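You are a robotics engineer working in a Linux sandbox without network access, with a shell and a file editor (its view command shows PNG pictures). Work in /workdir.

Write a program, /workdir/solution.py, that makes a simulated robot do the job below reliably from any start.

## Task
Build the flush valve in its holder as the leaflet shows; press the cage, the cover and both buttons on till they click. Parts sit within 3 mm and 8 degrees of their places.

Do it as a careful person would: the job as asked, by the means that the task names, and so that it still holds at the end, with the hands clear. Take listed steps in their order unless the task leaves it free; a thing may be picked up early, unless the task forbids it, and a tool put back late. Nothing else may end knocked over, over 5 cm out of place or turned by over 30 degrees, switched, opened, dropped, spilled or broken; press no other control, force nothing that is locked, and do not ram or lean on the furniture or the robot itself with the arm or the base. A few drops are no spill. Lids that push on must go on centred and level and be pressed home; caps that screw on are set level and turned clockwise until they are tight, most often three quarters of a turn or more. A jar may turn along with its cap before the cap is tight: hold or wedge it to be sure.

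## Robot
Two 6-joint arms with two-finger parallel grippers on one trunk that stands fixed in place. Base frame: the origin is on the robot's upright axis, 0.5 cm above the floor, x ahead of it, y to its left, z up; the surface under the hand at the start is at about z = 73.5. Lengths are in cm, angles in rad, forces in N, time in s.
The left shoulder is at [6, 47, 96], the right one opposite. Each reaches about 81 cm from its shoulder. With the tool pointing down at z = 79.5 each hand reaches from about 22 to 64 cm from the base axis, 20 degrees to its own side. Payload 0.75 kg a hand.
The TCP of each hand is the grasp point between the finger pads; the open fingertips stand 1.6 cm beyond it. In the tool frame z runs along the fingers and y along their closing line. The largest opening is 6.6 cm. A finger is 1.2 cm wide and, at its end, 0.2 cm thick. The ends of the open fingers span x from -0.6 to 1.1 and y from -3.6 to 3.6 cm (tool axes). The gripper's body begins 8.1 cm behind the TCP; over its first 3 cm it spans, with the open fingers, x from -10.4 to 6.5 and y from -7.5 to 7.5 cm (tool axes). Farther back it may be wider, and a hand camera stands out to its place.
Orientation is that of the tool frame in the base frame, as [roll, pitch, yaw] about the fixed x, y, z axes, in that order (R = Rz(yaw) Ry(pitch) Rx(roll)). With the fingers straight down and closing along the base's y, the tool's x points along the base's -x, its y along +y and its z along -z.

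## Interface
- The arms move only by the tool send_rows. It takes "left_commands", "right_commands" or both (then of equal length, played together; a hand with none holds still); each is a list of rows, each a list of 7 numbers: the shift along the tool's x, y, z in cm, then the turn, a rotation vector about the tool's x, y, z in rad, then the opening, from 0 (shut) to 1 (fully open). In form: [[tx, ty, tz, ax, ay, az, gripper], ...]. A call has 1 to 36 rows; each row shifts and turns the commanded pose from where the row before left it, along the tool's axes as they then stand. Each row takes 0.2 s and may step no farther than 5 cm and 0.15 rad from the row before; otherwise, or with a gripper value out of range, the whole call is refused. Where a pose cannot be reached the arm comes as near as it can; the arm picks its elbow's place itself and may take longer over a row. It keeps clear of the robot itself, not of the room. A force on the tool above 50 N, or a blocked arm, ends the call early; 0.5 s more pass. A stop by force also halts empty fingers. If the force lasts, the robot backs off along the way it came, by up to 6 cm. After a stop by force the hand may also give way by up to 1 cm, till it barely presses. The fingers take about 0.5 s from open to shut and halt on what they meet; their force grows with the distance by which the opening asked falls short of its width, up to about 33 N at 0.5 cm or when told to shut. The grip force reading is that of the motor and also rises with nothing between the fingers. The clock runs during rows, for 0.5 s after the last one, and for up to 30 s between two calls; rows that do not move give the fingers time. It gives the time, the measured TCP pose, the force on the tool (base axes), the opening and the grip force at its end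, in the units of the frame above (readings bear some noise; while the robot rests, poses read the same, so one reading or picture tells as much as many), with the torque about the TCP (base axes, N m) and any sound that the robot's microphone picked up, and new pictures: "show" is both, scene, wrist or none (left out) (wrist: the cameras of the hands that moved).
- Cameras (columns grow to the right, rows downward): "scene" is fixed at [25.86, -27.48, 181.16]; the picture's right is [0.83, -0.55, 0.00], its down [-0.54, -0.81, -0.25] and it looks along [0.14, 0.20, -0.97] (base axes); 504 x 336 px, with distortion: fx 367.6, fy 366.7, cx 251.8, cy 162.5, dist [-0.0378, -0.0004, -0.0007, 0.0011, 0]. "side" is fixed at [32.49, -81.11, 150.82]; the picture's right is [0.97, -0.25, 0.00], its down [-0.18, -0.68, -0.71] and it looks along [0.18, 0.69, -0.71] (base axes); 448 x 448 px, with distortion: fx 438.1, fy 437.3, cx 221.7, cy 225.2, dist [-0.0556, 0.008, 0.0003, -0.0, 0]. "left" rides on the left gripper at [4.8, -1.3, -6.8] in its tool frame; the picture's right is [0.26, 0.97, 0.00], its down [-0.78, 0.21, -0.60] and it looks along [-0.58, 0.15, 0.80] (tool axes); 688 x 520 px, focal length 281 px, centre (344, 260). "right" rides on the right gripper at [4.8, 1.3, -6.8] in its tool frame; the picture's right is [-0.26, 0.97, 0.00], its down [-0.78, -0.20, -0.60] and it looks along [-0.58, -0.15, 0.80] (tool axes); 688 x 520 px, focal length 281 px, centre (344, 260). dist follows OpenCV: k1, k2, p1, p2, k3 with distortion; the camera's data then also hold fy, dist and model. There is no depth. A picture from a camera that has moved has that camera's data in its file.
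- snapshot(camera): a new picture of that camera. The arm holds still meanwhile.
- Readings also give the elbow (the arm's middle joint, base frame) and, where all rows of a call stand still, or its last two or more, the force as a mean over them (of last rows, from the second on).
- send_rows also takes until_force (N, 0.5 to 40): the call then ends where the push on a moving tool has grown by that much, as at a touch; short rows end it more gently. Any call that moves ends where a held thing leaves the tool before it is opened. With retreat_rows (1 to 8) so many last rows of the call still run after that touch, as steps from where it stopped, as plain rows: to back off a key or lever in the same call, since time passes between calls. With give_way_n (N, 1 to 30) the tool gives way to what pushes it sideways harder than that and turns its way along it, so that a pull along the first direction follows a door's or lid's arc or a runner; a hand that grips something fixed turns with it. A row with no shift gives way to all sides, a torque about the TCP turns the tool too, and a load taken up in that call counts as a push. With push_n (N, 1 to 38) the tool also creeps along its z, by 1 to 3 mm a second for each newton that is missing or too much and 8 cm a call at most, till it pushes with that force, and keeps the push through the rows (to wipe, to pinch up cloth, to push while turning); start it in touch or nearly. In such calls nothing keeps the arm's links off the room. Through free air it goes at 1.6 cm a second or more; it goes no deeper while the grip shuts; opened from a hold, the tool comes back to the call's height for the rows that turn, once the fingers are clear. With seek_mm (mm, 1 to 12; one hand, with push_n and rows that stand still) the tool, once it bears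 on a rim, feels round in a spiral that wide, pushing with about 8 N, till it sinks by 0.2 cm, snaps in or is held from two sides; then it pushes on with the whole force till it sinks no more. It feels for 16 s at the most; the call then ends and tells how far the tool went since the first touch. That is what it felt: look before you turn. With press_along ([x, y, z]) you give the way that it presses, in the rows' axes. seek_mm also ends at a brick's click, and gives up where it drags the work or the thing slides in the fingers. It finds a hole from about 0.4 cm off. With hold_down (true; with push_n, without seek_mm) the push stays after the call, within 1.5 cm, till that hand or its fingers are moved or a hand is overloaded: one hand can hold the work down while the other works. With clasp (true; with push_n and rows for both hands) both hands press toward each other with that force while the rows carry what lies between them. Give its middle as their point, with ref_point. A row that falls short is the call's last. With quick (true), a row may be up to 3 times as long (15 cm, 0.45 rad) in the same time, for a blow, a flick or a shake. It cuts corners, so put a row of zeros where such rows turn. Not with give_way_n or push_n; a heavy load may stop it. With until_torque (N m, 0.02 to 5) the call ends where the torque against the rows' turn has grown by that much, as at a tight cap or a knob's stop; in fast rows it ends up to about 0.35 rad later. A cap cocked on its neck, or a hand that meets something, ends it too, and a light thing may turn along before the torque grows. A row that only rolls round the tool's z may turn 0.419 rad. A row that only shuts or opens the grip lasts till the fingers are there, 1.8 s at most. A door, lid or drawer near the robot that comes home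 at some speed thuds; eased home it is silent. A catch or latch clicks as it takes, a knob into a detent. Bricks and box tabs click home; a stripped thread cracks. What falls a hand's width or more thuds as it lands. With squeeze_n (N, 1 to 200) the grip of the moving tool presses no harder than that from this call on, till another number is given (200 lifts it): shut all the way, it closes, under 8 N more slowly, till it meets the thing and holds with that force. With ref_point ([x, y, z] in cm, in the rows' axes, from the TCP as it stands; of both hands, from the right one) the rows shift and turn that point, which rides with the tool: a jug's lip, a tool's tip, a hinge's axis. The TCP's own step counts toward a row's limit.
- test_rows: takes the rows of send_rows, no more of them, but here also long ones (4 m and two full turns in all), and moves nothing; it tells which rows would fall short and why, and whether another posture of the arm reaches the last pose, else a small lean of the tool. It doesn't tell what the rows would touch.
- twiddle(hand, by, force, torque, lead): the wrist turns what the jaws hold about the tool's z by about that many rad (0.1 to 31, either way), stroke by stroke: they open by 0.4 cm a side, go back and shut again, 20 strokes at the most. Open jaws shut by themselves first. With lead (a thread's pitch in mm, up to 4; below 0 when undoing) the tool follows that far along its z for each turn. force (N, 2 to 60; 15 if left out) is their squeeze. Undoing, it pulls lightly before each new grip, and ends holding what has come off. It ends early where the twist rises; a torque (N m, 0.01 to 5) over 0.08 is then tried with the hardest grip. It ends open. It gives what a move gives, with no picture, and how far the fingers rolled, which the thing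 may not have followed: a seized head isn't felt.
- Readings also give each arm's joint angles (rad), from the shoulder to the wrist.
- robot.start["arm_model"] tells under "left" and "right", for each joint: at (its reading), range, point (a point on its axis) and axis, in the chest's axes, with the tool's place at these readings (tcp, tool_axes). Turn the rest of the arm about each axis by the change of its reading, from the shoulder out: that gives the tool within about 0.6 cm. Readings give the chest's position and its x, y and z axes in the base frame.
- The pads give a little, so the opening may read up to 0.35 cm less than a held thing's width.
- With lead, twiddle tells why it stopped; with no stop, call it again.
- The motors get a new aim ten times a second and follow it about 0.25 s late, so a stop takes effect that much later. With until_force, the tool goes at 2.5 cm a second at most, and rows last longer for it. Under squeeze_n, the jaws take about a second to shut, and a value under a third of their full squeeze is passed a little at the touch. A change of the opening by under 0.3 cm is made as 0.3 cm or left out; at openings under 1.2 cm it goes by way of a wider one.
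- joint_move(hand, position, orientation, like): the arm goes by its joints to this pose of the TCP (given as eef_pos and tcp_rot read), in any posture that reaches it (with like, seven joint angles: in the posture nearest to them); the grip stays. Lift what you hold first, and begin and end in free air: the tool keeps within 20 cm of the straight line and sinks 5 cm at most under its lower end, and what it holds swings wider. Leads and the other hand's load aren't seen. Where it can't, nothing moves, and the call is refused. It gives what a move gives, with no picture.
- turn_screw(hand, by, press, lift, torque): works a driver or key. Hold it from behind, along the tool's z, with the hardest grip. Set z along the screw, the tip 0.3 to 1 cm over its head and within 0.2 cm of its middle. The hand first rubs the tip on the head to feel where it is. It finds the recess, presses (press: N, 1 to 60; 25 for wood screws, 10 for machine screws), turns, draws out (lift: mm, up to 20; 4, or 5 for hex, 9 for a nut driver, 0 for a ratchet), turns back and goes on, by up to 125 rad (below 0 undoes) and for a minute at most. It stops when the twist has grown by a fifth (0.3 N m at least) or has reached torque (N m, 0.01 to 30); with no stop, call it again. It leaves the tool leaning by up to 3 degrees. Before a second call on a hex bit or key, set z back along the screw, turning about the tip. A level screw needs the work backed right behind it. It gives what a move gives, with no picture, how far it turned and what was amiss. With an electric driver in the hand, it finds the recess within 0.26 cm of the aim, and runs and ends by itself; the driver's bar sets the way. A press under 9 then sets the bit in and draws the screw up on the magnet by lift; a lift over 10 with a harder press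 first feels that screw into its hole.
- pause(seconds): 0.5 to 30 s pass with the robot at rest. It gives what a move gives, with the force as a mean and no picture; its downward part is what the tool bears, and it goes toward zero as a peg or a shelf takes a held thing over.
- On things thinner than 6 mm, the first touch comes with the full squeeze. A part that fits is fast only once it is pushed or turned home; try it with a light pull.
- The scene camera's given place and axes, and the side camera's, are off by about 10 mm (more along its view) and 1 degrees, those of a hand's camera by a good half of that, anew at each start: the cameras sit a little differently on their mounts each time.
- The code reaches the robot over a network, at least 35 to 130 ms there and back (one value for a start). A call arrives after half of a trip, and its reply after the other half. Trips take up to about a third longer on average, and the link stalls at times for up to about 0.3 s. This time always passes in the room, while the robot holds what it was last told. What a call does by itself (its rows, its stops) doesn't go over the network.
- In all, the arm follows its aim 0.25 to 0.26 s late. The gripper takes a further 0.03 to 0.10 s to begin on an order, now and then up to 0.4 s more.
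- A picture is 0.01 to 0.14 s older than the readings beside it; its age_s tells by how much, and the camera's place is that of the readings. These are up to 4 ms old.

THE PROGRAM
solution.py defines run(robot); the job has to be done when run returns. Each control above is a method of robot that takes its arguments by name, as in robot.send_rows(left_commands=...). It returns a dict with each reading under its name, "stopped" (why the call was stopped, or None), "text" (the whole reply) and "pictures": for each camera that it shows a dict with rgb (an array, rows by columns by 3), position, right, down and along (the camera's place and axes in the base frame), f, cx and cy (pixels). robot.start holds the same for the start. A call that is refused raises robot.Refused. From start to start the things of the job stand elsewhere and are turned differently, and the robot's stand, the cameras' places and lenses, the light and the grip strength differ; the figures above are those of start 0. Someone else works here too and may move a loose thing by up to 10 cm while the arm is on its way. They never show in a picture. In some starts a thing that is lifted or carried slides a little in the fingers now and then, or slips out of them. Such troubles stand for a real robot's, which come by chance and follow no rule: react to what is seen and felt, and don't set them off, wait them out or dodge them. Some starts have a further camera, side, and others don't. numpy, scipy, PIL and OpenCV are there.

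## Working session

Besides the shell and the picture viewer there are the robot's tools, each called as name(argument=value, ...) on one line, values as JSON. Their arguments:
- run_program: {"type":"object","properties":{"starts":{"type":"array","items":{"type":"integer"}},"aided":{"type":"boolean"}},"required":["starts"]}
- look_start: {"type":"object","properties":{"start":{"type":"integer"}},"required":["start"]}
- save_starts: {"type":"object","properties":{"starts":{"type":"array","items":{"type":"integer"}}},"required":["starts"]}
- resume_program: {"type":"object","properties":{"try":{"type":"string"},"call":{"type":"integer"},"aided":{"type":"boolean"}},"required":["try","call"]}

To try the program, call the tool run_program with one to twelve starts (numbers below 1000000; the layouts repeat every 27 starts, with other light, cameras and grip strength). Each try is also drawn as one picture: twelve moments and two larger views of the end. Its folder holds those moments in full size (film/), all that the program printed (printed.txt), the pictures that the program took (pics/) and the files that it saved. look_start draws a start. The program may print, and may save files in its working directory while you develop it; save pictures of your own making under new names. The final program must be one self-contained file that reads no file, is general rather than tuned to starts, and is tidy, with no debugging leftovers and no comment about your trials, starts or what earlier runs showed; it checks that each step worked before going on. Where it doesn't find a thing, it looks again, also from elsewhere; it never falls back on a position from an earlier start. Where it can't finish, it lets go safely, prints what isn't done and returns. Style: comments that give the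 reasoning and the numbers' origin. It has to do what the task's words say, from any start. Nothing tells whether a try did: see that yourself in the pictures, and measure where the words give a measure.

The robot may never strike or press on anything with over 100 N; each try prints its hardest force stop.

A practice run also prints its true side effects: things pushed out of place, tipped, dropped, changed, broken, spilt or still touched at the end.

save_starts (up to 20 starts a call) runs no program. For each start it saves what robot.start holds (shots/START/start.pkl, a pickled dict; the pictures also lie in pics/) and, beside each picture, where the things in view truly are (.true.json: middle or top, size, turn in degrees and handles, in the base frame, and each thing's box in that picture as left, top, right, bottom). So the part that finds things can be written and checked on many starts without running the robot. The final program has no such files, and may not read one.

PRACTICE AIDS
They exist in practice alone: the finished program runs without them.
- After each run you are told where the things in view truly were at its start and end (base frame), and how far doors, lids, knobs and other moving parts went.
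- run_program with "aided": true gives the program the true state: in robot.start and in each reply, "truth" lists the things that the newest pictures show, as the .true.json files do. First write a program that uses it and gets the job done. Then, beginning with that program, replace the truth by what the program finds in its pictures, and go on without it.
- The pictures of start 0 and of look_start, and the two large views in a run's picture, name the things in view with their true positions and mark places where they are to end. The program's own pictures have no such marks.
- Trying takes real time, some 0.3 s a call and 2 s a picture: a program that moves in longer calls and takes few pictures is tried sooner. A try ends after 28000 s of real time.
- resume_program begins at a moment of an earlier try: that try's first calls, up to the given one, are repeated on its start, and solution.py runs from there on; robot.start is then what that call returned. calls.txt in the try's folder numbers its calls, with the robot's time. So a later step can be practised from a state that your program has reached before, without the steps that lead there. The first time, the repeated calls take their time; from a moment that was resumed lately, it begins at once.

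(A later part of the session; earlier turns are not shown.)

run_program(starts=[26,469,470,471,472,473,474,475,476,477,478,479], aided=false)

```text
start 26: the program ran to its end; ended at 978 s after 659 calls; force stops 0; side effects: none; picture: runs/048_start26/film.png
truly, at the start (base frame, cm): tank gasket middle [59.3, 10.5, 74.0], turned 166.0 degrees; valve seat middle [45.3, 28.8, 79.2], turned -2.0 degrees; valve seal middle [36.5, 3.9, 74.1], turned 115.0 degrees; lift tube middle [38.0, 14.2, 77.1], turned 85.0 degrees; green float middle [58.1, -12.7, 74.5], turned -93.0 degrees; blue float middle [46.4, 10.8, 74.9], turned -176.0 degrees; overflow pipe middle [53.2, -22.4, 79.4], turned -93.0 degrees; overflow funnel middle [36.4, -19.2, 74.9], turned -118.0 degrees; valve cage middle [56.5, -40.6, 76.0], turned 44.0 degrees; top cover middle [41.6, -9.5, 74.6], turned -63.0 degrees; big button middle [54.1, -2.4, 74.2], turned 82.0 degrees; small button middle [59.0, -26.6, 74.2], turned 118.0 degrees
truly, at the end (base frame, cm): tank gasket middle [47.5, 3.0, 77.3], turned 136.0 degrees; valve seat middle [47.5, 1.1, 81.3], turned -88.0 degrees; valve seal middle [47.5, 3.0, 79.3], turned 30.0 degrees; lift tube middle [47.5, 3.0, 82.7], turned 163.0 degrees; green float middle [47.4, 3.0, 81.3], turned -18.0 degrees; blue float middle [47.4, 3.0, 83.6], turned -168.0 degrees; overflow pipe middle [47.6, -2.0, 84.0], turned 31.0 degrees; overflow funnel middle [47.6, -2.0, 90.0], turned -180.0 degrees; valve cage middle [47.5, 2.9, 82.6], turned -132.0 degrees; top cover middle [47.5, 0.9, 87.4], turned -89.0 degrees; big button middle [47.5, 3.8, 88.5], turned 91.0 degrees; small button middle [47.5, 1.7, 88.5], turned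 92.0 degrees
The valve is built.

start 469: the program ran to its end; ended at 1029 s after 721 calls; force stops 0; side effects: none; picture: runs/048_start469/film.png
truly, at the start (base frame, cm): tank gasket middle [53.1, 18.0, 74.8], turned -178.0 degrees; valve seat middle [34.2, 15.4, 80.3], turned -152.0 degrees; valve seal middle [63.0, 36.0, 74.9], turned -24.0 degrees; lift tube middle [49.6, 28.7, 78.1], turned 56.0 degrees; green float middle [36.1, 5.4, 75.3], turned 43.0 degrees; blue float middle [40.4, 26.9, 75.7], turned 168.0 degrees; overflow pipe middle [45.0, -24.7, 80.5], turned -119.0 degrees; overflow funnel middle [58.9, 0.7, 75.7], turned -168.0 degrees; valve cage middle [62.6, -12.7, 76.9], turned 158.0 degrees; top cover middle [53.3, -27.4, 75.4], turned -90.0 degrees; big button middle [47.8, -12.9, 75.0], turned -34.0 degrees; small button middle [53.9, -13.6, 75.0], turned -74.0 degrees
truly, at the end (base frame, cm): tank gasket middle [47.8, 1.7, 78.2], turned -119.0 degrees; valve seat middle [48.0, -0.4, 82.5], turned -87.0 degrees; valve seal middle [47.8, 1.7, 80.5], turned -31.0 degrees; lift tube middle [47.9, 1.7, 84.1], turned -91.0 degrees; green float middle [47.9, 1.7, 82.6], turned 119.0 degrees; blue float middle [47.8, 1.6, 85.0], turned 50.0 degrees; overflow pipe middle [48.1, -3.6, 85.5], turned -6.0 degrees; overflow funnel middle [48.2, -3.6, 91.9], turned -180.0 degrees; valve cage middle [47.9, 1.7, 84.0], turned -129.0 degrees; top cover middle [48.0, -0.5, 89.1], turned -86.0 degrees; big button middle [47.8, 2.6, 90.3], turned -87.0 degrees; small button middle [48.0, 0.3, 90.3], turned 94.0 degrees
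The valve is built.

start 470: the program ran to its end; ended at 910 s after 627 calls; force stops 0; side effects: none; picture: runs/048_start470/film.png
truly, at the start (base frame, cm): tank gasket middle [35.0, 3.4, 73.6], turned 116.0 degrees; valve seat middle [57.1, 27.5, 78.9], turned 19.0 degrees; valve seal middle [66.8, 10.7, 73.7], turned 119.0 degrees; lift tube middle [45.7, 29.1, 76.7], turned 147.0 degrees; green float middle [59.7, 41.5, 74.1], turned 62.0 degrees; blue float middle [43.7, 39.3, 74.5], turned 100.0 degrees; overflow pipe middle [57.7, -12.4, 79.1], turned -102.0 degrees; overflow funnel middle [53.6, -6.2, 74.5], turned 2.0 degrees; valve cage middle [44.4, -10.2, 75.7], turned 74.0 degrees; top cover middle [48.4, -20.4, 74.3], turned -6.0 degrees; big button middle [58.9, -17.5, 73.8], turned 74.0 degrees; small button middle [67.9, -34.8, 73.8], turned 62.0 degrees
truly, at the end (base frame, cm): tank gasket middle [48.9, 10.3, 76.9], turned -150.0 degrees; valve seat middle [49.1, 8.3, 81.0], turned -85.0 degrees; valve seal middle [48.9, 10.2, 79.0], turned 82.0 degrees; lift tube middle [48.9, 10.2, 82.4], turned -172.0 degrees; green float middle [48.8, 10.2, 81.0], turned 59.0 degrees; blue float middle [48.8, 10.2, 83.3], turned 20.0 degrees; overflow pipe middle [49.4, 5.2, 83.8], turned -99.0 degrees; overflow funnel middle [49.4, 5.3, 89.9], turned -14.0 degrees; valve cage middle [48.9, 10.2, 82.3], turned -129.0 degrees; top cover middle [49.1, 8.2, 87.2], turned -86.0 degrees; big button middle [48.9, 11.1, 88.4], turned -86.0 degrees; small button middle [49.0, 8.9, 88.4], turned -86.0 degrees
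big button: it isn't between the fingers
The valve is built.

start 471: the program ran to its end; ended at 547 s after 277 calls; force stops 0; side effects: none; picture: runs/048_start471/film.png
truly, at the start (base frame, cm): tank gasket middle [34.8, 34.9, 73.7], turned -27.0 degrees; valve seat middle [44.6, 16.0, 78.8], turned 11.0 degrees; valve seal middle [64.7, 8.8, 73.8], turned -128.0 degrees; lift tube middle [51.5, 39.7, 76.7], turned -165.0 degrees; green float middle [43.6, -0.4, 74.2], turned 5.0 degrees; blue float middle [48.5, 24.6, 74.6], turned 101.0 degrees; overflow pipe middle [62.2, -13.9, 78.9], turned -104.0 degrees; overflow funnel middle [37.7, -15.0, 74.6], turned -109.0 degrees; valve cage middle [34.1, 6.4, 75.7], turned 59.0 degrees; top cover middle [51.2, -20.5, 74.3], turned -46.0 degrees; big button middle [54.3, -31.7, 73.9], turned -11.0 degrees; small button middle [60.2, -31.1, 73.9], turned 73.0 degrees
truly, at the end (base frame, cm): tank gasket middle [50.9, 8.3, 76.9], turned 3.0 degrees; valve seat middle [51.0, 6.5, 80.8], turned -85.0 degrees; valve seal middle [50.4, 8.4, 85.9], turned -131.0 degrees; lift tube middle [51.5, 39.7, 76.7], turned -165.0 degrees; green float middle [43.6, -0.4, 74.2], turned 5.0 degrees; blue float middle [48.5, 24.6, 74.6], turned 101.0 degrees; overflow pipe middle [62.2, -13.9, 78.9], turned -104.0 degrees; overflow funnel middle [37.7, -15.0, 74.6], turned -109.0 degrees; valve cage middle [34.1, 6.4, 75.7], turned 59.0 degrees; top cover middle [51.2, -20.5, 74.3], turned -46.0 degrees; big button middle [54.3, -31.7, 73.9], turned -11.0 degrees; small button middle [60.2, -31.1, 73.9], turned 73.0 degrees
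seal: the left arm fell short (stopped in row 1 (left hand): the held thing left the tool; the commanded pose is now the measured one)
seal: no grip reaches it
seal: no grip reaches it
seal: the fingers missed it
seal: the fingers missed it
seal: the fingers missed it
seal: it is nowhere to be seen
Not fitted: seal, tube, green float, blue float, cage, pipe, cover, funnel, big button, small button

start 472: the program ran to its end; ended at 806 s after 589 calls; force stops 0; side effects: none; picture: runs/048_start472/film.png
truly, at the start (base frame, cm): tank gasket middle [54.4, 18.9, 73.8], turned 29.0 degrees; valve seat middle [39.9, 37.8, 79.0], turned 147.0 degrees; valve seal middle [35.5, 22.0, 73.9], turned -23.0 degrees; lift tube middle [60.3, 6.4, 76.9], turned -16.0 degrees; green float middle [64.6, 32.9, 74.3], turned 117.0 degrees; blue float middle [63.9, 19.7, 74.7], turned -8.0 degrees; overflow pipe middle [41.9, -17.0, 79.2], turned -124.0 degrees; overflow funnel middle [47.8, -28.3, 74.7], turned -160.0 degrees; valve cage middle [55.9, -3.2, 75.8], turned -25.0 degrees; top cover middle [32.0, 6.0, 74.5], turned -63.0 degrees; big button middle [59.6, -17.3, 74.0], turned 98.0 degrees; small button middle [29.3, -4.6, 74.0], turned -154.0 degrees
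truly, at the end (base frame, cm): tank gasket middle [48.1, 5.3, 77.1], turned 24.0 degrees; valve seat middle [47.9, 3.4, 81.1], turned -93.0 degrees; valve seal middle [48.0, 5.3, 79.1], turned -1.0 degrees; lift tube middle [48.0, 5.3, 82.5], turned -34.0 degrees; green float middle [48.0, 5.4, 81.1], turned 55.0 degrees; blue float middle [48.1, 5.4, 83.4], turned -62.0 degrees; overflow pipe middle [47.8, 0.4, 83.9], turned -176.0 degrees; overflow funnel middle [47.8, 0.4, 89.9], turned -67.0 degrees; valve cage middle [48.0, 5.3, 82.4], turned 43.0 degrees; top cover middle [47.9, 3.3, 87.3], turned -92.0 degrees; big button middle [48.1, 6.2, 88.4], turned 88.0 degrees; small button middle [48.0, 4.1, 88.4], turned -93.0 degrees
The valve is built.

start 473: the program ran to its end; ended at 899 s after 636 calls; force stops 0; side effects: none; picture: runs/048_start473/film.png
truly, at the start (base frame, cm): tank gasket middle [47.3, 20.6, 74.3], turned 43.0 degrees; valve seat middle [55.3, 38.5, 79.6], turned 18.0 degrees; valve seal middle [41.6, 48.7, 74.4], turned -78.0 degrees; lift tube middle [30.2, 18.0, 77.4], turned -71.0 degrees; green float middle [34.8, 8.7, 74.8], turned 17.0 degrees; blue float middle [55.6, 11.3, 75.2], turned 19.0 degrees; overflow pipe middle [53.2, -14.9, 79.7], turned -67.0 degrees; overflow funnel middle [44.1, -34.0, 75.2], turned 65.0 degrees; valve cage middle [62.4, -24.3, 76.4], turned 27.0 degrees; top cover middle [41.6, -11.0, 75.0], turned -5.0 degrees; big button middle [19.6, -10.5, 74.5], turned 141.0 degrees; small button middle [29.5, -17.2, 74.5], turned 82.0 degrees
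truly, at the end (base frame, cm): tank gasket middle [47.5, 9.6, 77.6], turned 111.0 degrees; valve seat middle [47.4, 7.6, 81.7], turned -91.0 degrees; valve seal middle [47.4, 9.5, 79.6], turned -91.0 degrees; lift tube middle [47.4, 9.6, 83.2], turned 0.0 degrees; green float middle [47.4, 9.5, 81.7], turned 88.0 degrees; blue float middle [47.4, 9.6, 84.0], turned 26.0 degrees; overflow pipe middle [47.3, 4.6, 84.5], turned 58.0 degrees; overflow funnel middle [47.3, 4.6, 90.6], turned 148.0 degrees; valve cage middle [47.4, 9.6, 83.0], turned -136.0 degrees; top cover middle [47.4, 7.5, 87.9], turned -91.0 degrees; big button middle [47.4, 10.5, 89.0], turned 89.0 degrees; small button middle [47.4, 8.3, 89.0], turned 89.0 degrees
The valve is built.

start 474: the program ran to its end; ended at 826 s after 577 calls; force stops 0; side effects: none; picture: runs/048_start474/film.png
truly, at the start (base frame, cm): tank gasket middle [62.0, 16.0, 74.7], turned -55.0 degrees; valve seat middle [56.4, 43.4, 79.7], turned 138.0 degrees; valve seal middle [44.5, 58.7, 74.8], turned 18.0 degrees; lift tube middle [49.8, 29.9, 77.7], turned -8.0 degrees; green float middle [39.2, 50.7, 75.2], turned 123.0 degrees; blue float middle [44.4, 37.4, 75.6], turned 112.0 degrees; overflow pipe middle [52.9, 1.4, 79.9], turned -62.0 degrees; overflow funnel middle [51.6, -22.5, 75.6], turned 32.0 degrees; valve cage middle [30.9, 19.6, 76.7], turned 144.0 degrees; top cover middle [37.0, -10.4, 75.3], turned -102.0 degrees; big button middle [66.3, -28.4, 74.9], turned 18.0 degrees; small button middle [40.7, 2.9, 74.9], turned -126.0 degrees
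truly, at the end (base frame, cm): tank gasket middle [49.8, 15.7, 77.9], turned -61.0 degrees; valve seat middle [50.1, 13.9, 81.8], turned -83.0 degrees; valve seal middle [49.8, 15.7, 79.9], turned -35.0 degrees; lift tube middle [49.8, 15.7, 83.2], turned 122.0 degrees; green float middle [49.8, 15.6, 81.8], turned -58.0 degrees; blue float middle [49.8, 15.7, 84.0], turned -14.0 degrees; overflow pipe middle [50.4, 10.9, 84.5], turned 16.0 degrees; overflow funnel middle [50.4, 10.9, 90.3], turned -31.0 degrees; valve cage middle [49.8, 15.7, 83.1], turned -128.0 degrees; top cover middle [50.1, 13.8, 87.8], turned -82.0 degrees; big button middle [49.7, 16.6, 88.9], turned -82.0 degrees; small button middle [50.0, 14.5, 88.9], turned -83.0 degrees
The valve is built.

start 475: the program ran to its end; ended at 795 s after 559 calls; force stops 0; side effects: none; picture: runs/048_start475/film.png
truly, at the start (base frame, cm): tank gasket middle [34.0, 29.2, 74.1], turned 155.0 degrees; valve seat middle [32.8, 11.9, 79.4], turned -47.0 degrees; valve seal middle [68.6, 30.9, 74.2], turned 160.0 degrees; lift tube middle [55.9, 31.6, 77.2], turned -7.0 degrees; green float middle [45.7, 19.2, 74.6], turned -164.0 degrees; blue float middle [41.4, 36.1, 75.0], turned -157.0 degrees; overflow pipe middle [67.5, -17.1, 79.6], turned -54.0 degrees; overflow funnel middle [49.2, -8.5, 75.0], turned 4.0 degrees; valve cage middle [60.5, -41.4, 76.2], turned 120.0 degrees; top cover middle [41.1, -32.4, 74.8], turned 161.0 degrees; big button middle [48.3, -19.8, 74.3], turned -110.0 degrees; small button middle [40.1, -15.0, 74.3], turned -6.0 degrees
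truly, at the end (base frame, cm): tank gasket middle [47.4, 5.5, 77.4], turned -170.0 degrees; valve seat middle [47.6, 3.5, 81.5], turned -83.0 degrees; valve seal middle [47.4, 5.5, 79.6], turned 133.0 degrees; lift tube middle [47.4, 5.4, 83.0], turned 5.0 degrees; green float middle [47.4, 5.4, 81.6], turned -145.0 degrees; blue float middle [47.3, 5.4, 83.9], turned 125.0 degrees; overflow pipe middle [47.9, 0.4, 84.3], turned -13.0 degrees; overflow funnel middle [47.9, 0.5, 90.4], turned -74.0 degrees; valve cage middle [47.3, 5.4, 82.9], turned -128.0 degrees; top cover middle [47.6, 3.4, 87.8], turned -83.0 degrees; big button middle [47.2, 6.4, 88.9], turned -84.0 degrees; small button middle [47.5, 4.2, 88.9], turned 98.0 degrees
The valve is built.

start 476: the program ran to its end; ended at 966 s after 657 calls; force stops 0; side effects: none; picture: runs/048_start476/film.png
truly, at the start (base frame, cm): tank gasket middle [56.6, -8.1, 73.5], turned -142.0 degrees; valve seat middle [37.3, 24.9, 78.6], turned -147.0 degrees; valve seal middle [27.7, -4.6, 73.6], turned 172.0 degrees; lift tube middle [33.1, 36.8, 76.5], turned -138.0 degrees; green float middle [47.6, 12.3, 74.0], turned 6.0 degrees; blue float middle [70.6, 30.1, 74.4], turned -174.0 degrees; overflow pipe middle [49.2, -22.9, 78.8], turned -52.0 degrees; overflow funnel middle [59.0, -20.9, 74.4], turned 24.0 degrees; valve cage middle [71.9, -30.1, 75.5], turned -41.0 degrees; top cover middle [40.7, -6.1, 74.1], turned 74.0 degrees; big button middle [59.2, -36.9, 73.7], turned 80.0 degrees; small button middle [28.9, -21.3, 73.7], turned 116.0 degrees
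truly, at the end (base frame, cm): tank gasket middle [52.9, 4.2, 76.7], turned -87.0 degrees; valve seat middle [53.0, 2.3, 80.6], turned -87.0 degrees; valve seal middle [52.9, 4.1, 78.7], turned -134.0 degrees; lift tube middle [52.9, 4.2, 82.1], turned 137.0 degrees; green float middle [52.8, 4.1, 80.6], turned 47.0 degrees; blue float middle [52.8, 4.2, 82.9], turned 167.0 degrees; overflow pipe middle [53.2, -0.7, 83.4], turned -70.0 degrees; overflow funnel middle [53.1, -0.6, 89.3], turned -10.0 degrees; valve cage middle [52.9, 4.2, 82.0], turned -132.0 degrees; top cover middle [53.0, 2.2, 86.7], turned -86.0 degrees; big button middle [52.8, 5.1, 87.8], turned 95.0 degrees; small button middle [52.9, 3.0, 87.8], turned 94.0 degrees
funnel: it isn't between the fingers
The valve is built.

start 477: the program ran to its end; ended at 1091 s after 755 calls; force stops 0; side effects: none; picture: runs/048_start477/film.png
truly, at the start (base frame, cm): tank gasket middle [44.0, -15.7, 74.3], turned -126.0 degrees; valve seat middle [66.7, 28.7, 79.4], turned -106.0 degrees; valve seal middle [54.8, 11.2, 74.4], turned 30.0 degrees; lift tube middle [36.4, 14.6, 77.3], turned 73.0 degrees; green float middle [64.0, 9.2, 74.8], turned 116.0 degrees; blue float middle [51.0, 36.6, 75.2], turned -15.0 degrees; overflow pipe middle [57.5, -22.9, 79.6], turned -69.0 degrees; overflow funnel middle [30.1, -19.4, 75.2], turned 22.0 degrees; valve cage middle [54.4, -14.4, 76.3], turned -58.0 degrees; top cover middle [38.3, 3.7, 74.9], turned 71.0 degrees; big button middle [32.6, -25.6, 74.5], turned -175.0 degrees; small button middle [36.4, -32.5, 74.5], turned -90.0 degrees; valve leaflet middle [79.7, -13.2, 86.2], turned -96.0 degrees
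truly, at the end (base frame, cm): tank gasket middle [52.9, 2.2, 77.5], turned -27.0 degrees; valve seat middle [52.8, 0.3, 81.5], turned -94.0 degrees; valve seal middle [52.9, 2.1, 79.6], turned 34.0 degrees; lift tube middle [52.9, 2.1, 82.9], turned 124.0 degrees; green float middle [52.9, 2.2, 81.5], turned 85.0 degrees; blue float middle [52.9, 2.1, 83.8], turned -108.0 degrees; overflow pipe middle [52.6, -2.8, 84.2], turned 82.0 degrees; overflow funnel middle [52.6, -2.7, 90.2], turned -54.0 degrees; valve cage middle [52.9, 2.2, 82.8], turned -140.0 degrees; top cover middle [52.8, 0.2, 87.6], turned -94.0 degrees; big button middle [53.0, 3.0, 88.7], turned 85.0 degrees; small button middle [52.8, 0.9, 88.7], turned -94.0 degrees
cover: the left arm fell short (stopped in row 8 (left hand): the held thing left the tool; the commanded pose is now the measured one)
The valve is built.

start 478: the program ran to its end; ended at 949 s after 658 calls; force stops 0; side effects: none; picture: runs/048_start478/film.png
truly, at the start (base frame, cm): tank gasket middle [39.2, 7.9, 74.7], turned -20.0 degrees; valve seat middle [27.9, 28.3, 79.9], turned -156.0 degrees; valve seal middle [39.1, 16.9, 74.8], turned -69.0 degrees; lift tube middle [60.0, 35.0, 77.8], turned -21.0 degrees; green float middle [58.2, 20.9, 75.2], turned 44.0 degrees; blue float middle [49.4, 14.1, 75.6], turned -72.0 degrees; overflow pipe middle [48.3, -22.0, 80.1], turned -59.0 degrees; overflow funnel middle [38.2, -14.7, 75.6], turned -174.0 degrees; valve cage middle [55.1, -13.6, 76.7], turned 25.0 degrees; top cover middle [67.6, -39.9, 75.3], turned 78.0 degrees; big button middle [56.6, -27.8, 74.9], turned -59.0 degrees; small button middle [40.1, -4.4, 74.9],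 turned -155.0 degrees
truly, at the end (base frame, cm): tank gasket middle [51.0, 3.9, 78.0], turned -84.0 degrees; valve seat middle [51.2, 1.9, 82.0], turned -84.0 degrees; valve seal middle [51.0, 3.8, 80.0], turned 177.0 degrees; lift tube middle [50.9, 3.8, 83.5], turned -24.0 degrees; green float middle [50.9, 3.8, 82.0], turned 64.0 degrees; blue float middle [50.9, 3.8, 84.4], turned -2.0 degrees; overflow pipe middle [51.5, -1.1, 84.8], turned -65.0 degrees; overflow funnel middle [51.5, -1.0, 90.9], turned 129.0 degrees; valve cage middle [51.0, 3.8, 83.4], turned -130.0 degrees; top cover middle [51.1, 1.8, 88.3], turned -84.0 degrees; big button middle [50.9, 4.7, 89.4], turned 96.0 degrees; small button middle [51.1, 2.6, 89.4], turned -86.0 degrees
The valve is built.

start 479: the program ran to its end; ended at 924 s after 650 calls; force stops 0; side effects: none; picture: runs/048_start479/film.png
truly, at the start (base frame, cm): tank gasket middle [34.1, 6.1, 74.2], turned -33.0 degrees; valve seat middle [57.6, 30.1, 79.4], turned 112.0 degrees; valve seal middle [61.5, -7.5, 74.3], turned 46.0 degrees; lift tube middle [38.9, -5.6, 77.3], turned -137.0 degrees; green float middle [41.9, 16.8, 74.7], turned 39.0 degrees; blue float middle [44.5, 6.9, 75.1], turned 161.0 degrees; overflow pipe middle [59.9, -33.2, 79.6], turned -114.0 degrees; overflow funnel middle [45.8, -31.1, 75.1], turned 46.0 degrees; valve cage middle [57.5, -23.5, 76.2], turned -142.0 degrees; top cover middle [32.4, -28.9, 74.8], turned -87.0 degrees; big button middle [40.9, -21.1, 74.4], turned 84.0 degrees; small button middle [37.8, -13.3, 74.4], turned 122.0 degrees
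truly, at the end (base frame, cm): tank gasket middle [49.3, -5.6, 77.5], turned -45.0 degrees; valve seat middle [49.2, -7.5, 81.5], turned -94.0 degrees; valve seal middle [49.3, -5.5, 79.5], turned 90.0 degrees; lift tube middle [49.4, -5.6, 82.9], turned -57.0 degrees; green float middle [49.4, -5.7, 81.5], turned -64.0 degrees; blue float middle [49.4, -5.6, 83.8], turned 172.0 degrees; overflow pipe middle [49.0, -10.6, 84.3], turned -30.0 degrees; overflow funnel middle [49.0, -10.5, 90.3], turned -53.0 degrees; valve cage middle [49.3, -5.6, 82.8], turned -48.0 degrees; top cover middle [49.2, -7.6, 87.7], turned -94.0 degrees; big button middle [49.4, -4.7, 88.8], turned 87.0 degrees; small button middle [49.2, -6.8, 88.8], turned -94.0 degrees
The valve is built.
```

View /workdir/runs/048_start471/film.png

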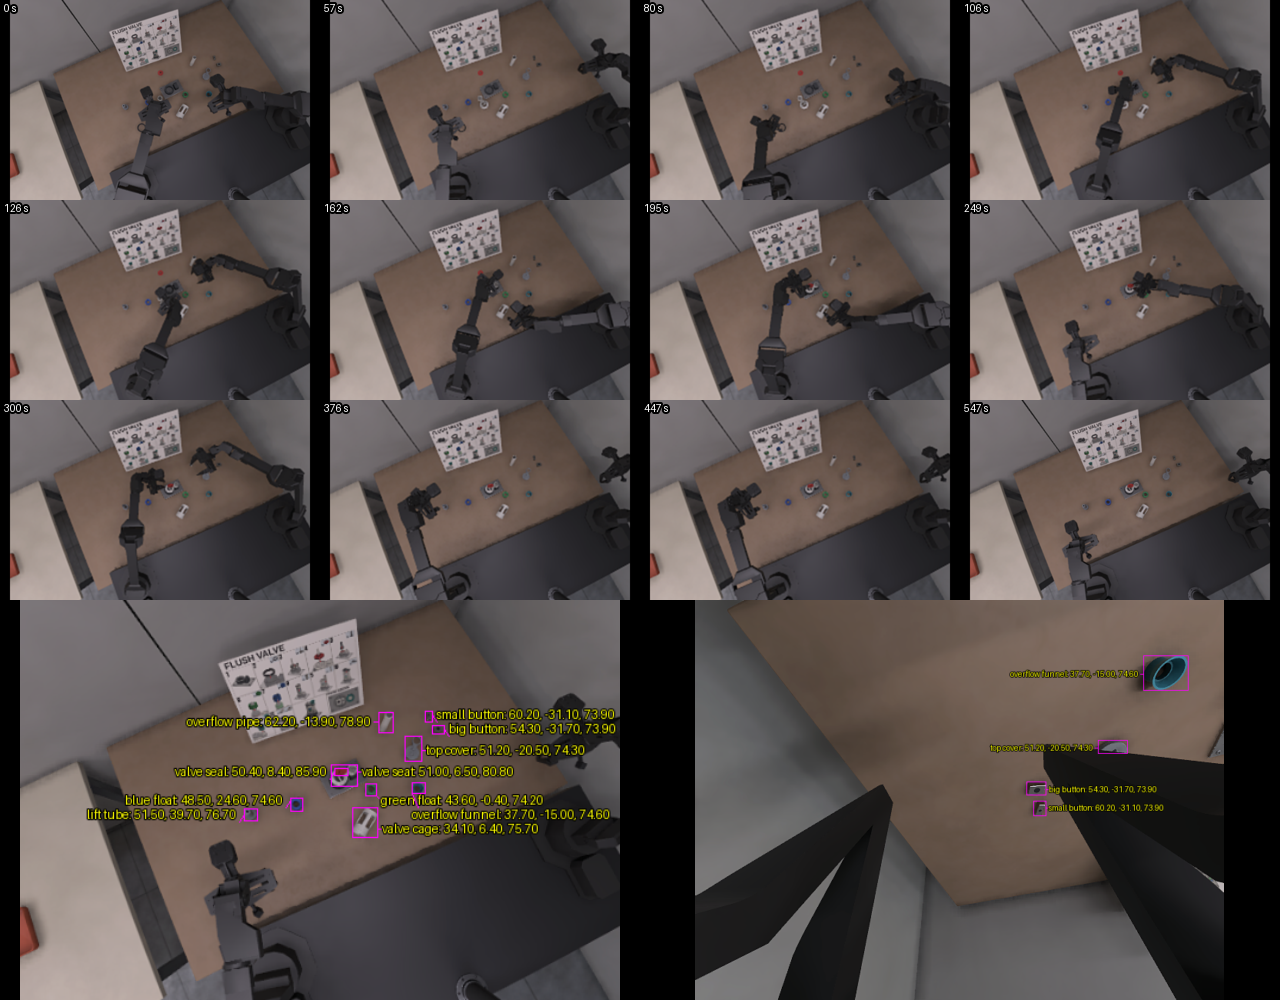

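```bash
cd /workdir && ls runs/048_start471/pics | wc -l && ls runs/048_start471/pics | grep png | tail -70 | tr '\n' ' '; grep -n -i "left the tool" runs/048_start471/calls.txt | cut -c1-200; sed -n 100,140p runs/048_start471/calls.txt | cut -c1-160
```

```text
226
115_left.png 118_left.png 122_left.png 123_right.png 129_left.png 130_right.png 134_left.png 137_right.png 141_left.png 144_right.png 147_right.png 150_right.png 162_left.png 163_right.png 167_left.png 171_left.png 179_left.png 180_right.png 183_left.png 188_left.png 198_left.png 199_right.png 203_left.png 206_right.png 208_left.png 211_right.png 213_left.png 216_right.png 218_left.png 220_right.png 223_left.png 225_right.png 227_left.png 229_right.png 231_left.png 233_right.png 235_left.png 238_right.png 240_left.png 242_right.png 244_left.png 246_left.png 249_right.png 252_left.png 254_right.png 256_left.png 259_right.png 261_left.png 263_right.png 266_left.png 268_right.png 270_left.png 272_right.png 274_left.png 276_right.png 278_left.png 280_right.png 283_left.png 285_right.png 287_left.png 290_right.png 292_right.png 296_left.png 298_right.png 300_left.png 303_right.png 305_left.png 307_right.png 312_left.png 313_right.png 100 184.7 s send_rows
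101 188.6 s send_rows
102 188.7 s snapshot
103 189.5 s snapshot
104 190.7 s send_rows
105 191.7 s send_rows
106 193.2 s send_rows
107 195.4 s send_rows
108 195.5 s snapshot
109 195.8 s snapshot
110 204.2 s send_rows
111 209.2 s send_rows
112 209.2 s snapshot
113 213.2 s send_rows
114 217.0 s send_rows
115 217.1 s snapshot
116 221.3 s send_rows
117 224.9 s send_rows
118 225.0 s snapshot
119 228.6 s send_rows
120 232.4 s send_rows
121 232.4 s snapshot
122 234.6 s send_rows
123 234.6 s snapshot
124 236.8 s send_rows
125 238.8 s send_rows
126 238.9 s snapshot
127 239.9 s send_rows
128 240.7 s send_rows
129 241.6 s send_rows
130 242.3 s send_rows
131 244.3 s send_rows
132 246.1 s send_rows
133 248.7 s send_rows
134 252.6 s send_rows
135 255.8 s send_rows
136 259.8 s send_rows
137 259.9 s snapshot
138 260.1 s snapshot
139 269.1 s send_rows
140 271.0 s send_rows
```

```bash
cd /workdir && python3 - <<'EOF'
import cv2,numpy as np
fs="122_left 123_right 129_left 130_right 134_left 137_right 144_right 147_right 150_right 162_left 163_right 171_left".split()
ims=[]
for f in fs:
    im=cv2.imread(f'runs/048_start471/pics/{f}.png');im=cv2.resize(im,(430,325),interpolation=cv2.INTER_AREA);cv2.putText(im,f,(4,16),0,.55,(0,255,255),1);ims.append(im)
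cv2.imwrite('/tmp/a.png',np.vstack([np.hstack(ims[i:i+4]) for i in range(0,12,4)]))
EOF
sed -n 1,135p src/e_parts.py | sed -n '8,135p'
```

```text
# ---------------------------------------------------------------------------
WHITE, GREY, CHROME = (190, 190, 182), (115, 115, 122), (120, 120, 115)
# Where along x the overflow pipe stands, and the cover's lugs for the big and the small button.
PIPE_X = 5.15
LUGS = (-0.94, 1.29)


def button(half_width, dot):
    """A box with a bevelled top. The dot on it and the pocket below stand proud, so that their edges count."""
    xs, ys = np.outer((half_width, 1.66), (-1, 1))
    bevel = np.array([0.07, -0.07])
    return Shape(CHROME, [(0, ring(0, dot, 1.3, 1.43))],
                 [block(xs, ys, (0, 1.29)), block(xs, ys, (1.29, 1.39), tuple(xs + bevel), tuple(ys + bevel)),
                  block((-0.46, 0.46), (-0.93, 0.93), (-0.001, 0.1))], spacing=0.15, shiny=True)


SHAPES = {
    "holder": Shape(
        (60, 60, 64), [(0, [(2.23, 0.6), (3.43, 0.6), (3.43, 3.65), (3.15, 3.65), (3.15, 3.33), (2.23, 3.33)])],
        [block((-5.61, 9.58), (-4.62, 4.62), (0, 0.6)), block((3.93, 6.47), (-2.15, 2.15), (0.6, 4.31))]
        + [block((4.3, 6.1), (1.72, 2.17), (4.31, 5.21), top_ys=(2.08, 2.17)) * (1, side, 1) for side in (1, -1)],
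        spacing=0.35, shiny=True),
    "gasket": Shape((28, 28, 28), [(0, ring(2.23, 2.97, 0, 0.8))]),
    "seat": Shape(
        WHITE,
        [(0, [(1.79, 0), (2.08, 0), (2.08, 2.19), (2.97, 2.19), (2.97, 2.59), (2.16, 2.59), (2.16, 3.06),
              (2.01, 3.23), (1.79, 3.23)]),
         (0, [(0, 2.61), (0.39, 2.61), (0.39, 11.45), (0.2, 11.67), (0, 11.67)]),
         (PIPE_X, [(0, 2.24), (1.68, 2.24), (1.68, 4.67), (1.33, 4.67), (1.33, 2.65), (0, 2.65)])],
        [block((2.74, 3.75), (-0.96, 0.96), (2.17, 3.27)), block((-0.1, 0.1), (-1.8, 1.8), (1.81, 2.61))]),
    "seal": Shape((150, 40, 35), [(0, [(0.45, 0), (2.07, 0), (2.07, 0.27), (0.88, 0.27), (0.88, 1.11),
                                       (0.78, 1.21), (0.45, 1.21)])]),
    "tube": Shape(GREY, [(0, [(0.95, 0), (1.98, 0), (1.98, 1.09), (1.08, 1.09), (1.08, 7.12), (0.94, 7.26),
                              (0.45, 7.26), (0.45, 1.0), (0.95, 1.0)])]),
    "green float": Shape((45, 120, 60), [(0, ring(1.14, 2.08, 0, 1.98, 0.13))]),
    "blue float": Shape((45, 85, 165), [(0, ring(1.14, 2.08, 0, 2.74, 0.13))]),
    "cage": Shape(
        WHITE, [(0, ring(2.23, 2.58, 0, 1.37)), (0, ring(2.23, 2.58, 6.14, 9.06))],
        [block((2.21, 2.50), (-0.60, 0.60), (1.27, 6.23), yaw=yaw * DEG) for yaw in (45, 135, 225, 315)]),
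    "pipe": Shape(WHITE, [(0, ring(1.08, 1.28, 0, 12.08))]),
    "cover": Shape(
        GREY,
        [(0, [(0, 0), (2.16, 0), (2.16, 0.69), (2.65, 0.69), (2.65, 1.47), (2.56, 1.59), (0, 1.59)]),
         (PIPE_X, ring(1.37, 1.72, 0.81, 1.59))],
        [block((2.30, 3.73), (-0.88, 0.88), (0.81, 1.56))]
        + [block((x - 0.31, x + 0.31), (-0.79, 0.79), (1.59, 2.28), (x - 0.20, x + 0.20)) for x in LUGS]),
    "funnel": Shape((35, 135, 130), [(0, [(1.40, 0), (1.56, 0), (1.56, 1.44), (2.07, 2.75), (1.81, 2.75),
                                          (1.29, 1.40), (1.08, 1.40), (1.08, 1.18), (1.40, 1.18)])]),
    "big button": button(1.15, 0.64),
    "small button": button(0.71, 0.34),
}

# Grips are tried from all these sides of a part and at all these tilts to its axis.
AZIMUTHS, TILTS = np.meshgrid(np.arange(0, 360, 10) * DEG, np.arange(-180, 180, 5) * DEG, indexing="ij")
# Fingers that are to press on a part's top are first lined up this high over it.
HOVER = 0.35


class Part:
    """What the leaflet and the part's shape say about handling it.

    host, place: the part that locates it, and where its origin lies in that part's frame.
    entries: heights above its place at which it meets a lead-in, from the top down.
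    guide: the part that it meets first, if that one may stand a little off its host's axis.
    grips: heights and half widths at which the pads take it from its head's side and from its foot's.
    half_length: a box's half width along y.
    wall: how far from its axis it is taken, if it is too soft to be taken across.
    fit: whether it is "loose", "tight" or "clicks"; bite: how deep in a lead-in it is sure to be in.
    top: the x and z at which it can be pressed from above, and half the fingers' gap for that.
    folds: how many times it looks the same in a turn (0: round); reversible: also upside down.
    """

    def __init__(self, name, host, place, entries, *grips, folds=0, reversible=False, fit="loose",
                 bite=0.45, wall=0.0, half_length=0.0, guide=None, rubber=False, top=None):
        self.name, self.shape, self.host, self.entries = name, SHAPES[name], host, entries
        self.place = np.array([place[0], 0.0, place[1]])
        heights, half_widths = (np.where(np.abs(TILTS) < 92 * DEG, *ends) for ends in zip(grips[0], grips[-1]))
        self.grip_points, self.boxy = np.multiply.outer(heights, UP), half_length > 0
        # Every second tilt takes the wall on the other side.
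        self.aside = np.outer((-1) ** np.arange(TILTS.shape[1]), (0, wall, 0))
        across_box = np.round(half_widths * np.abs(np.sin(AZIMUTHS)) + half_length * np.abs(np.cos(AZIMUTHS)), 2)
        self.half_widths = across_box if self.boxy else half_widths
        self.askew, self.slant = self.boxy * np.round(np.abs(wrap(AZIMUTHS, 90 * DEG)), 2), 0.0
        self.folds, self.reversible, self.rubber, self.top = folds, reversible, rubber, top
        self.tight, self.clicks, self.bite = fit != "loose", fit == "clicks", bite
        # Lightly held rubber is pushed by the fingers' lowest corners, and cocks unless these lie on
        # its axis (at 45 degrees). Best of all, at 80 degrees, the fingers' edges lie flat on it.
        self.cocking = (rubber and self.tight) * ~np.isclose(TILTS, 80 * DEG) * (1.5 + 4 * np.abs(TILTS - 45 * DEG))
        # The point that has to meet the guide's axis.
        self.guide, self.nose = guide, np.array([PIPE_X * (guide == "pipe"), 0, 0])
        self.spins = np.linspace(0, 2 * np.pi, folds or 24, endpoint=False)
        # A mostly round part matches a picture fairly well at any of these turns from the true one.
        self.false_spins = frame(R=rot_z(np.arange(15, 360 // folds if folds and not self.boxy else 0, 15) * DEG))
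        # So does the long, smooth pipe at any of these shifts along itself.
        self.false_shifts = frame(np.outer(0.4 * np.arange(-6, 7) if name == "pipe" else (), UP))
        self.carrier = "holder" if host == "holder" else "seat"

    def turned_like(self, T, other):
        """The pose T, turned as near to another as leaves the part looking the same."""
        yaw = yaw_of(inverse(T) @ other)
        return T @ frame(R=rot_z(yaw - (wrap(yaw, 2 * np.pi / self.folds) if self.folds else 0)))

    def from_above(self):
        """A twin whose grips are ways to press it: with the tips on a solid top, with level edges across a ring."""
        x, z, half_gap = self.top
        twin = Part(self.name, self.host, self.place[::2], self.entries, (z + HOVER, half_gap))
        twin.grip_points[..., 0] = x
        point, tilts = (EDGE, [80]) if half_gap else (TIP, range(5, 50))
        twin.aside, twin.cocking = PAD - point, np.where(np.isin(np.round(TILTS / DEG), tilts), 0, np.inf)
        return twin

    def makeshifts(self):
        """Twins whose grips only serve to fetch it from an awkward spot: with the very tips, and on a slant.

        At more than 15 degrees the lower finger would meet the table beside a flat part.
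        """
        twins = [copy.copy(self), copy.copy(self)]
        for twin, slant in zip(twins, (15, -15)):
            twin.slant, twin.askew = slant * DEG, self.askew + 2
            twin.aside, twin.half_widths = self.aside - 0.3 * UP, self.half_widths + 0.3
        return twins

    def rests(self):
        """The turns that lay it on each face it can rest on, upright first; its axis leans toward x."""
        points = self.shape.points - self.shape.skin.mean(0)
```

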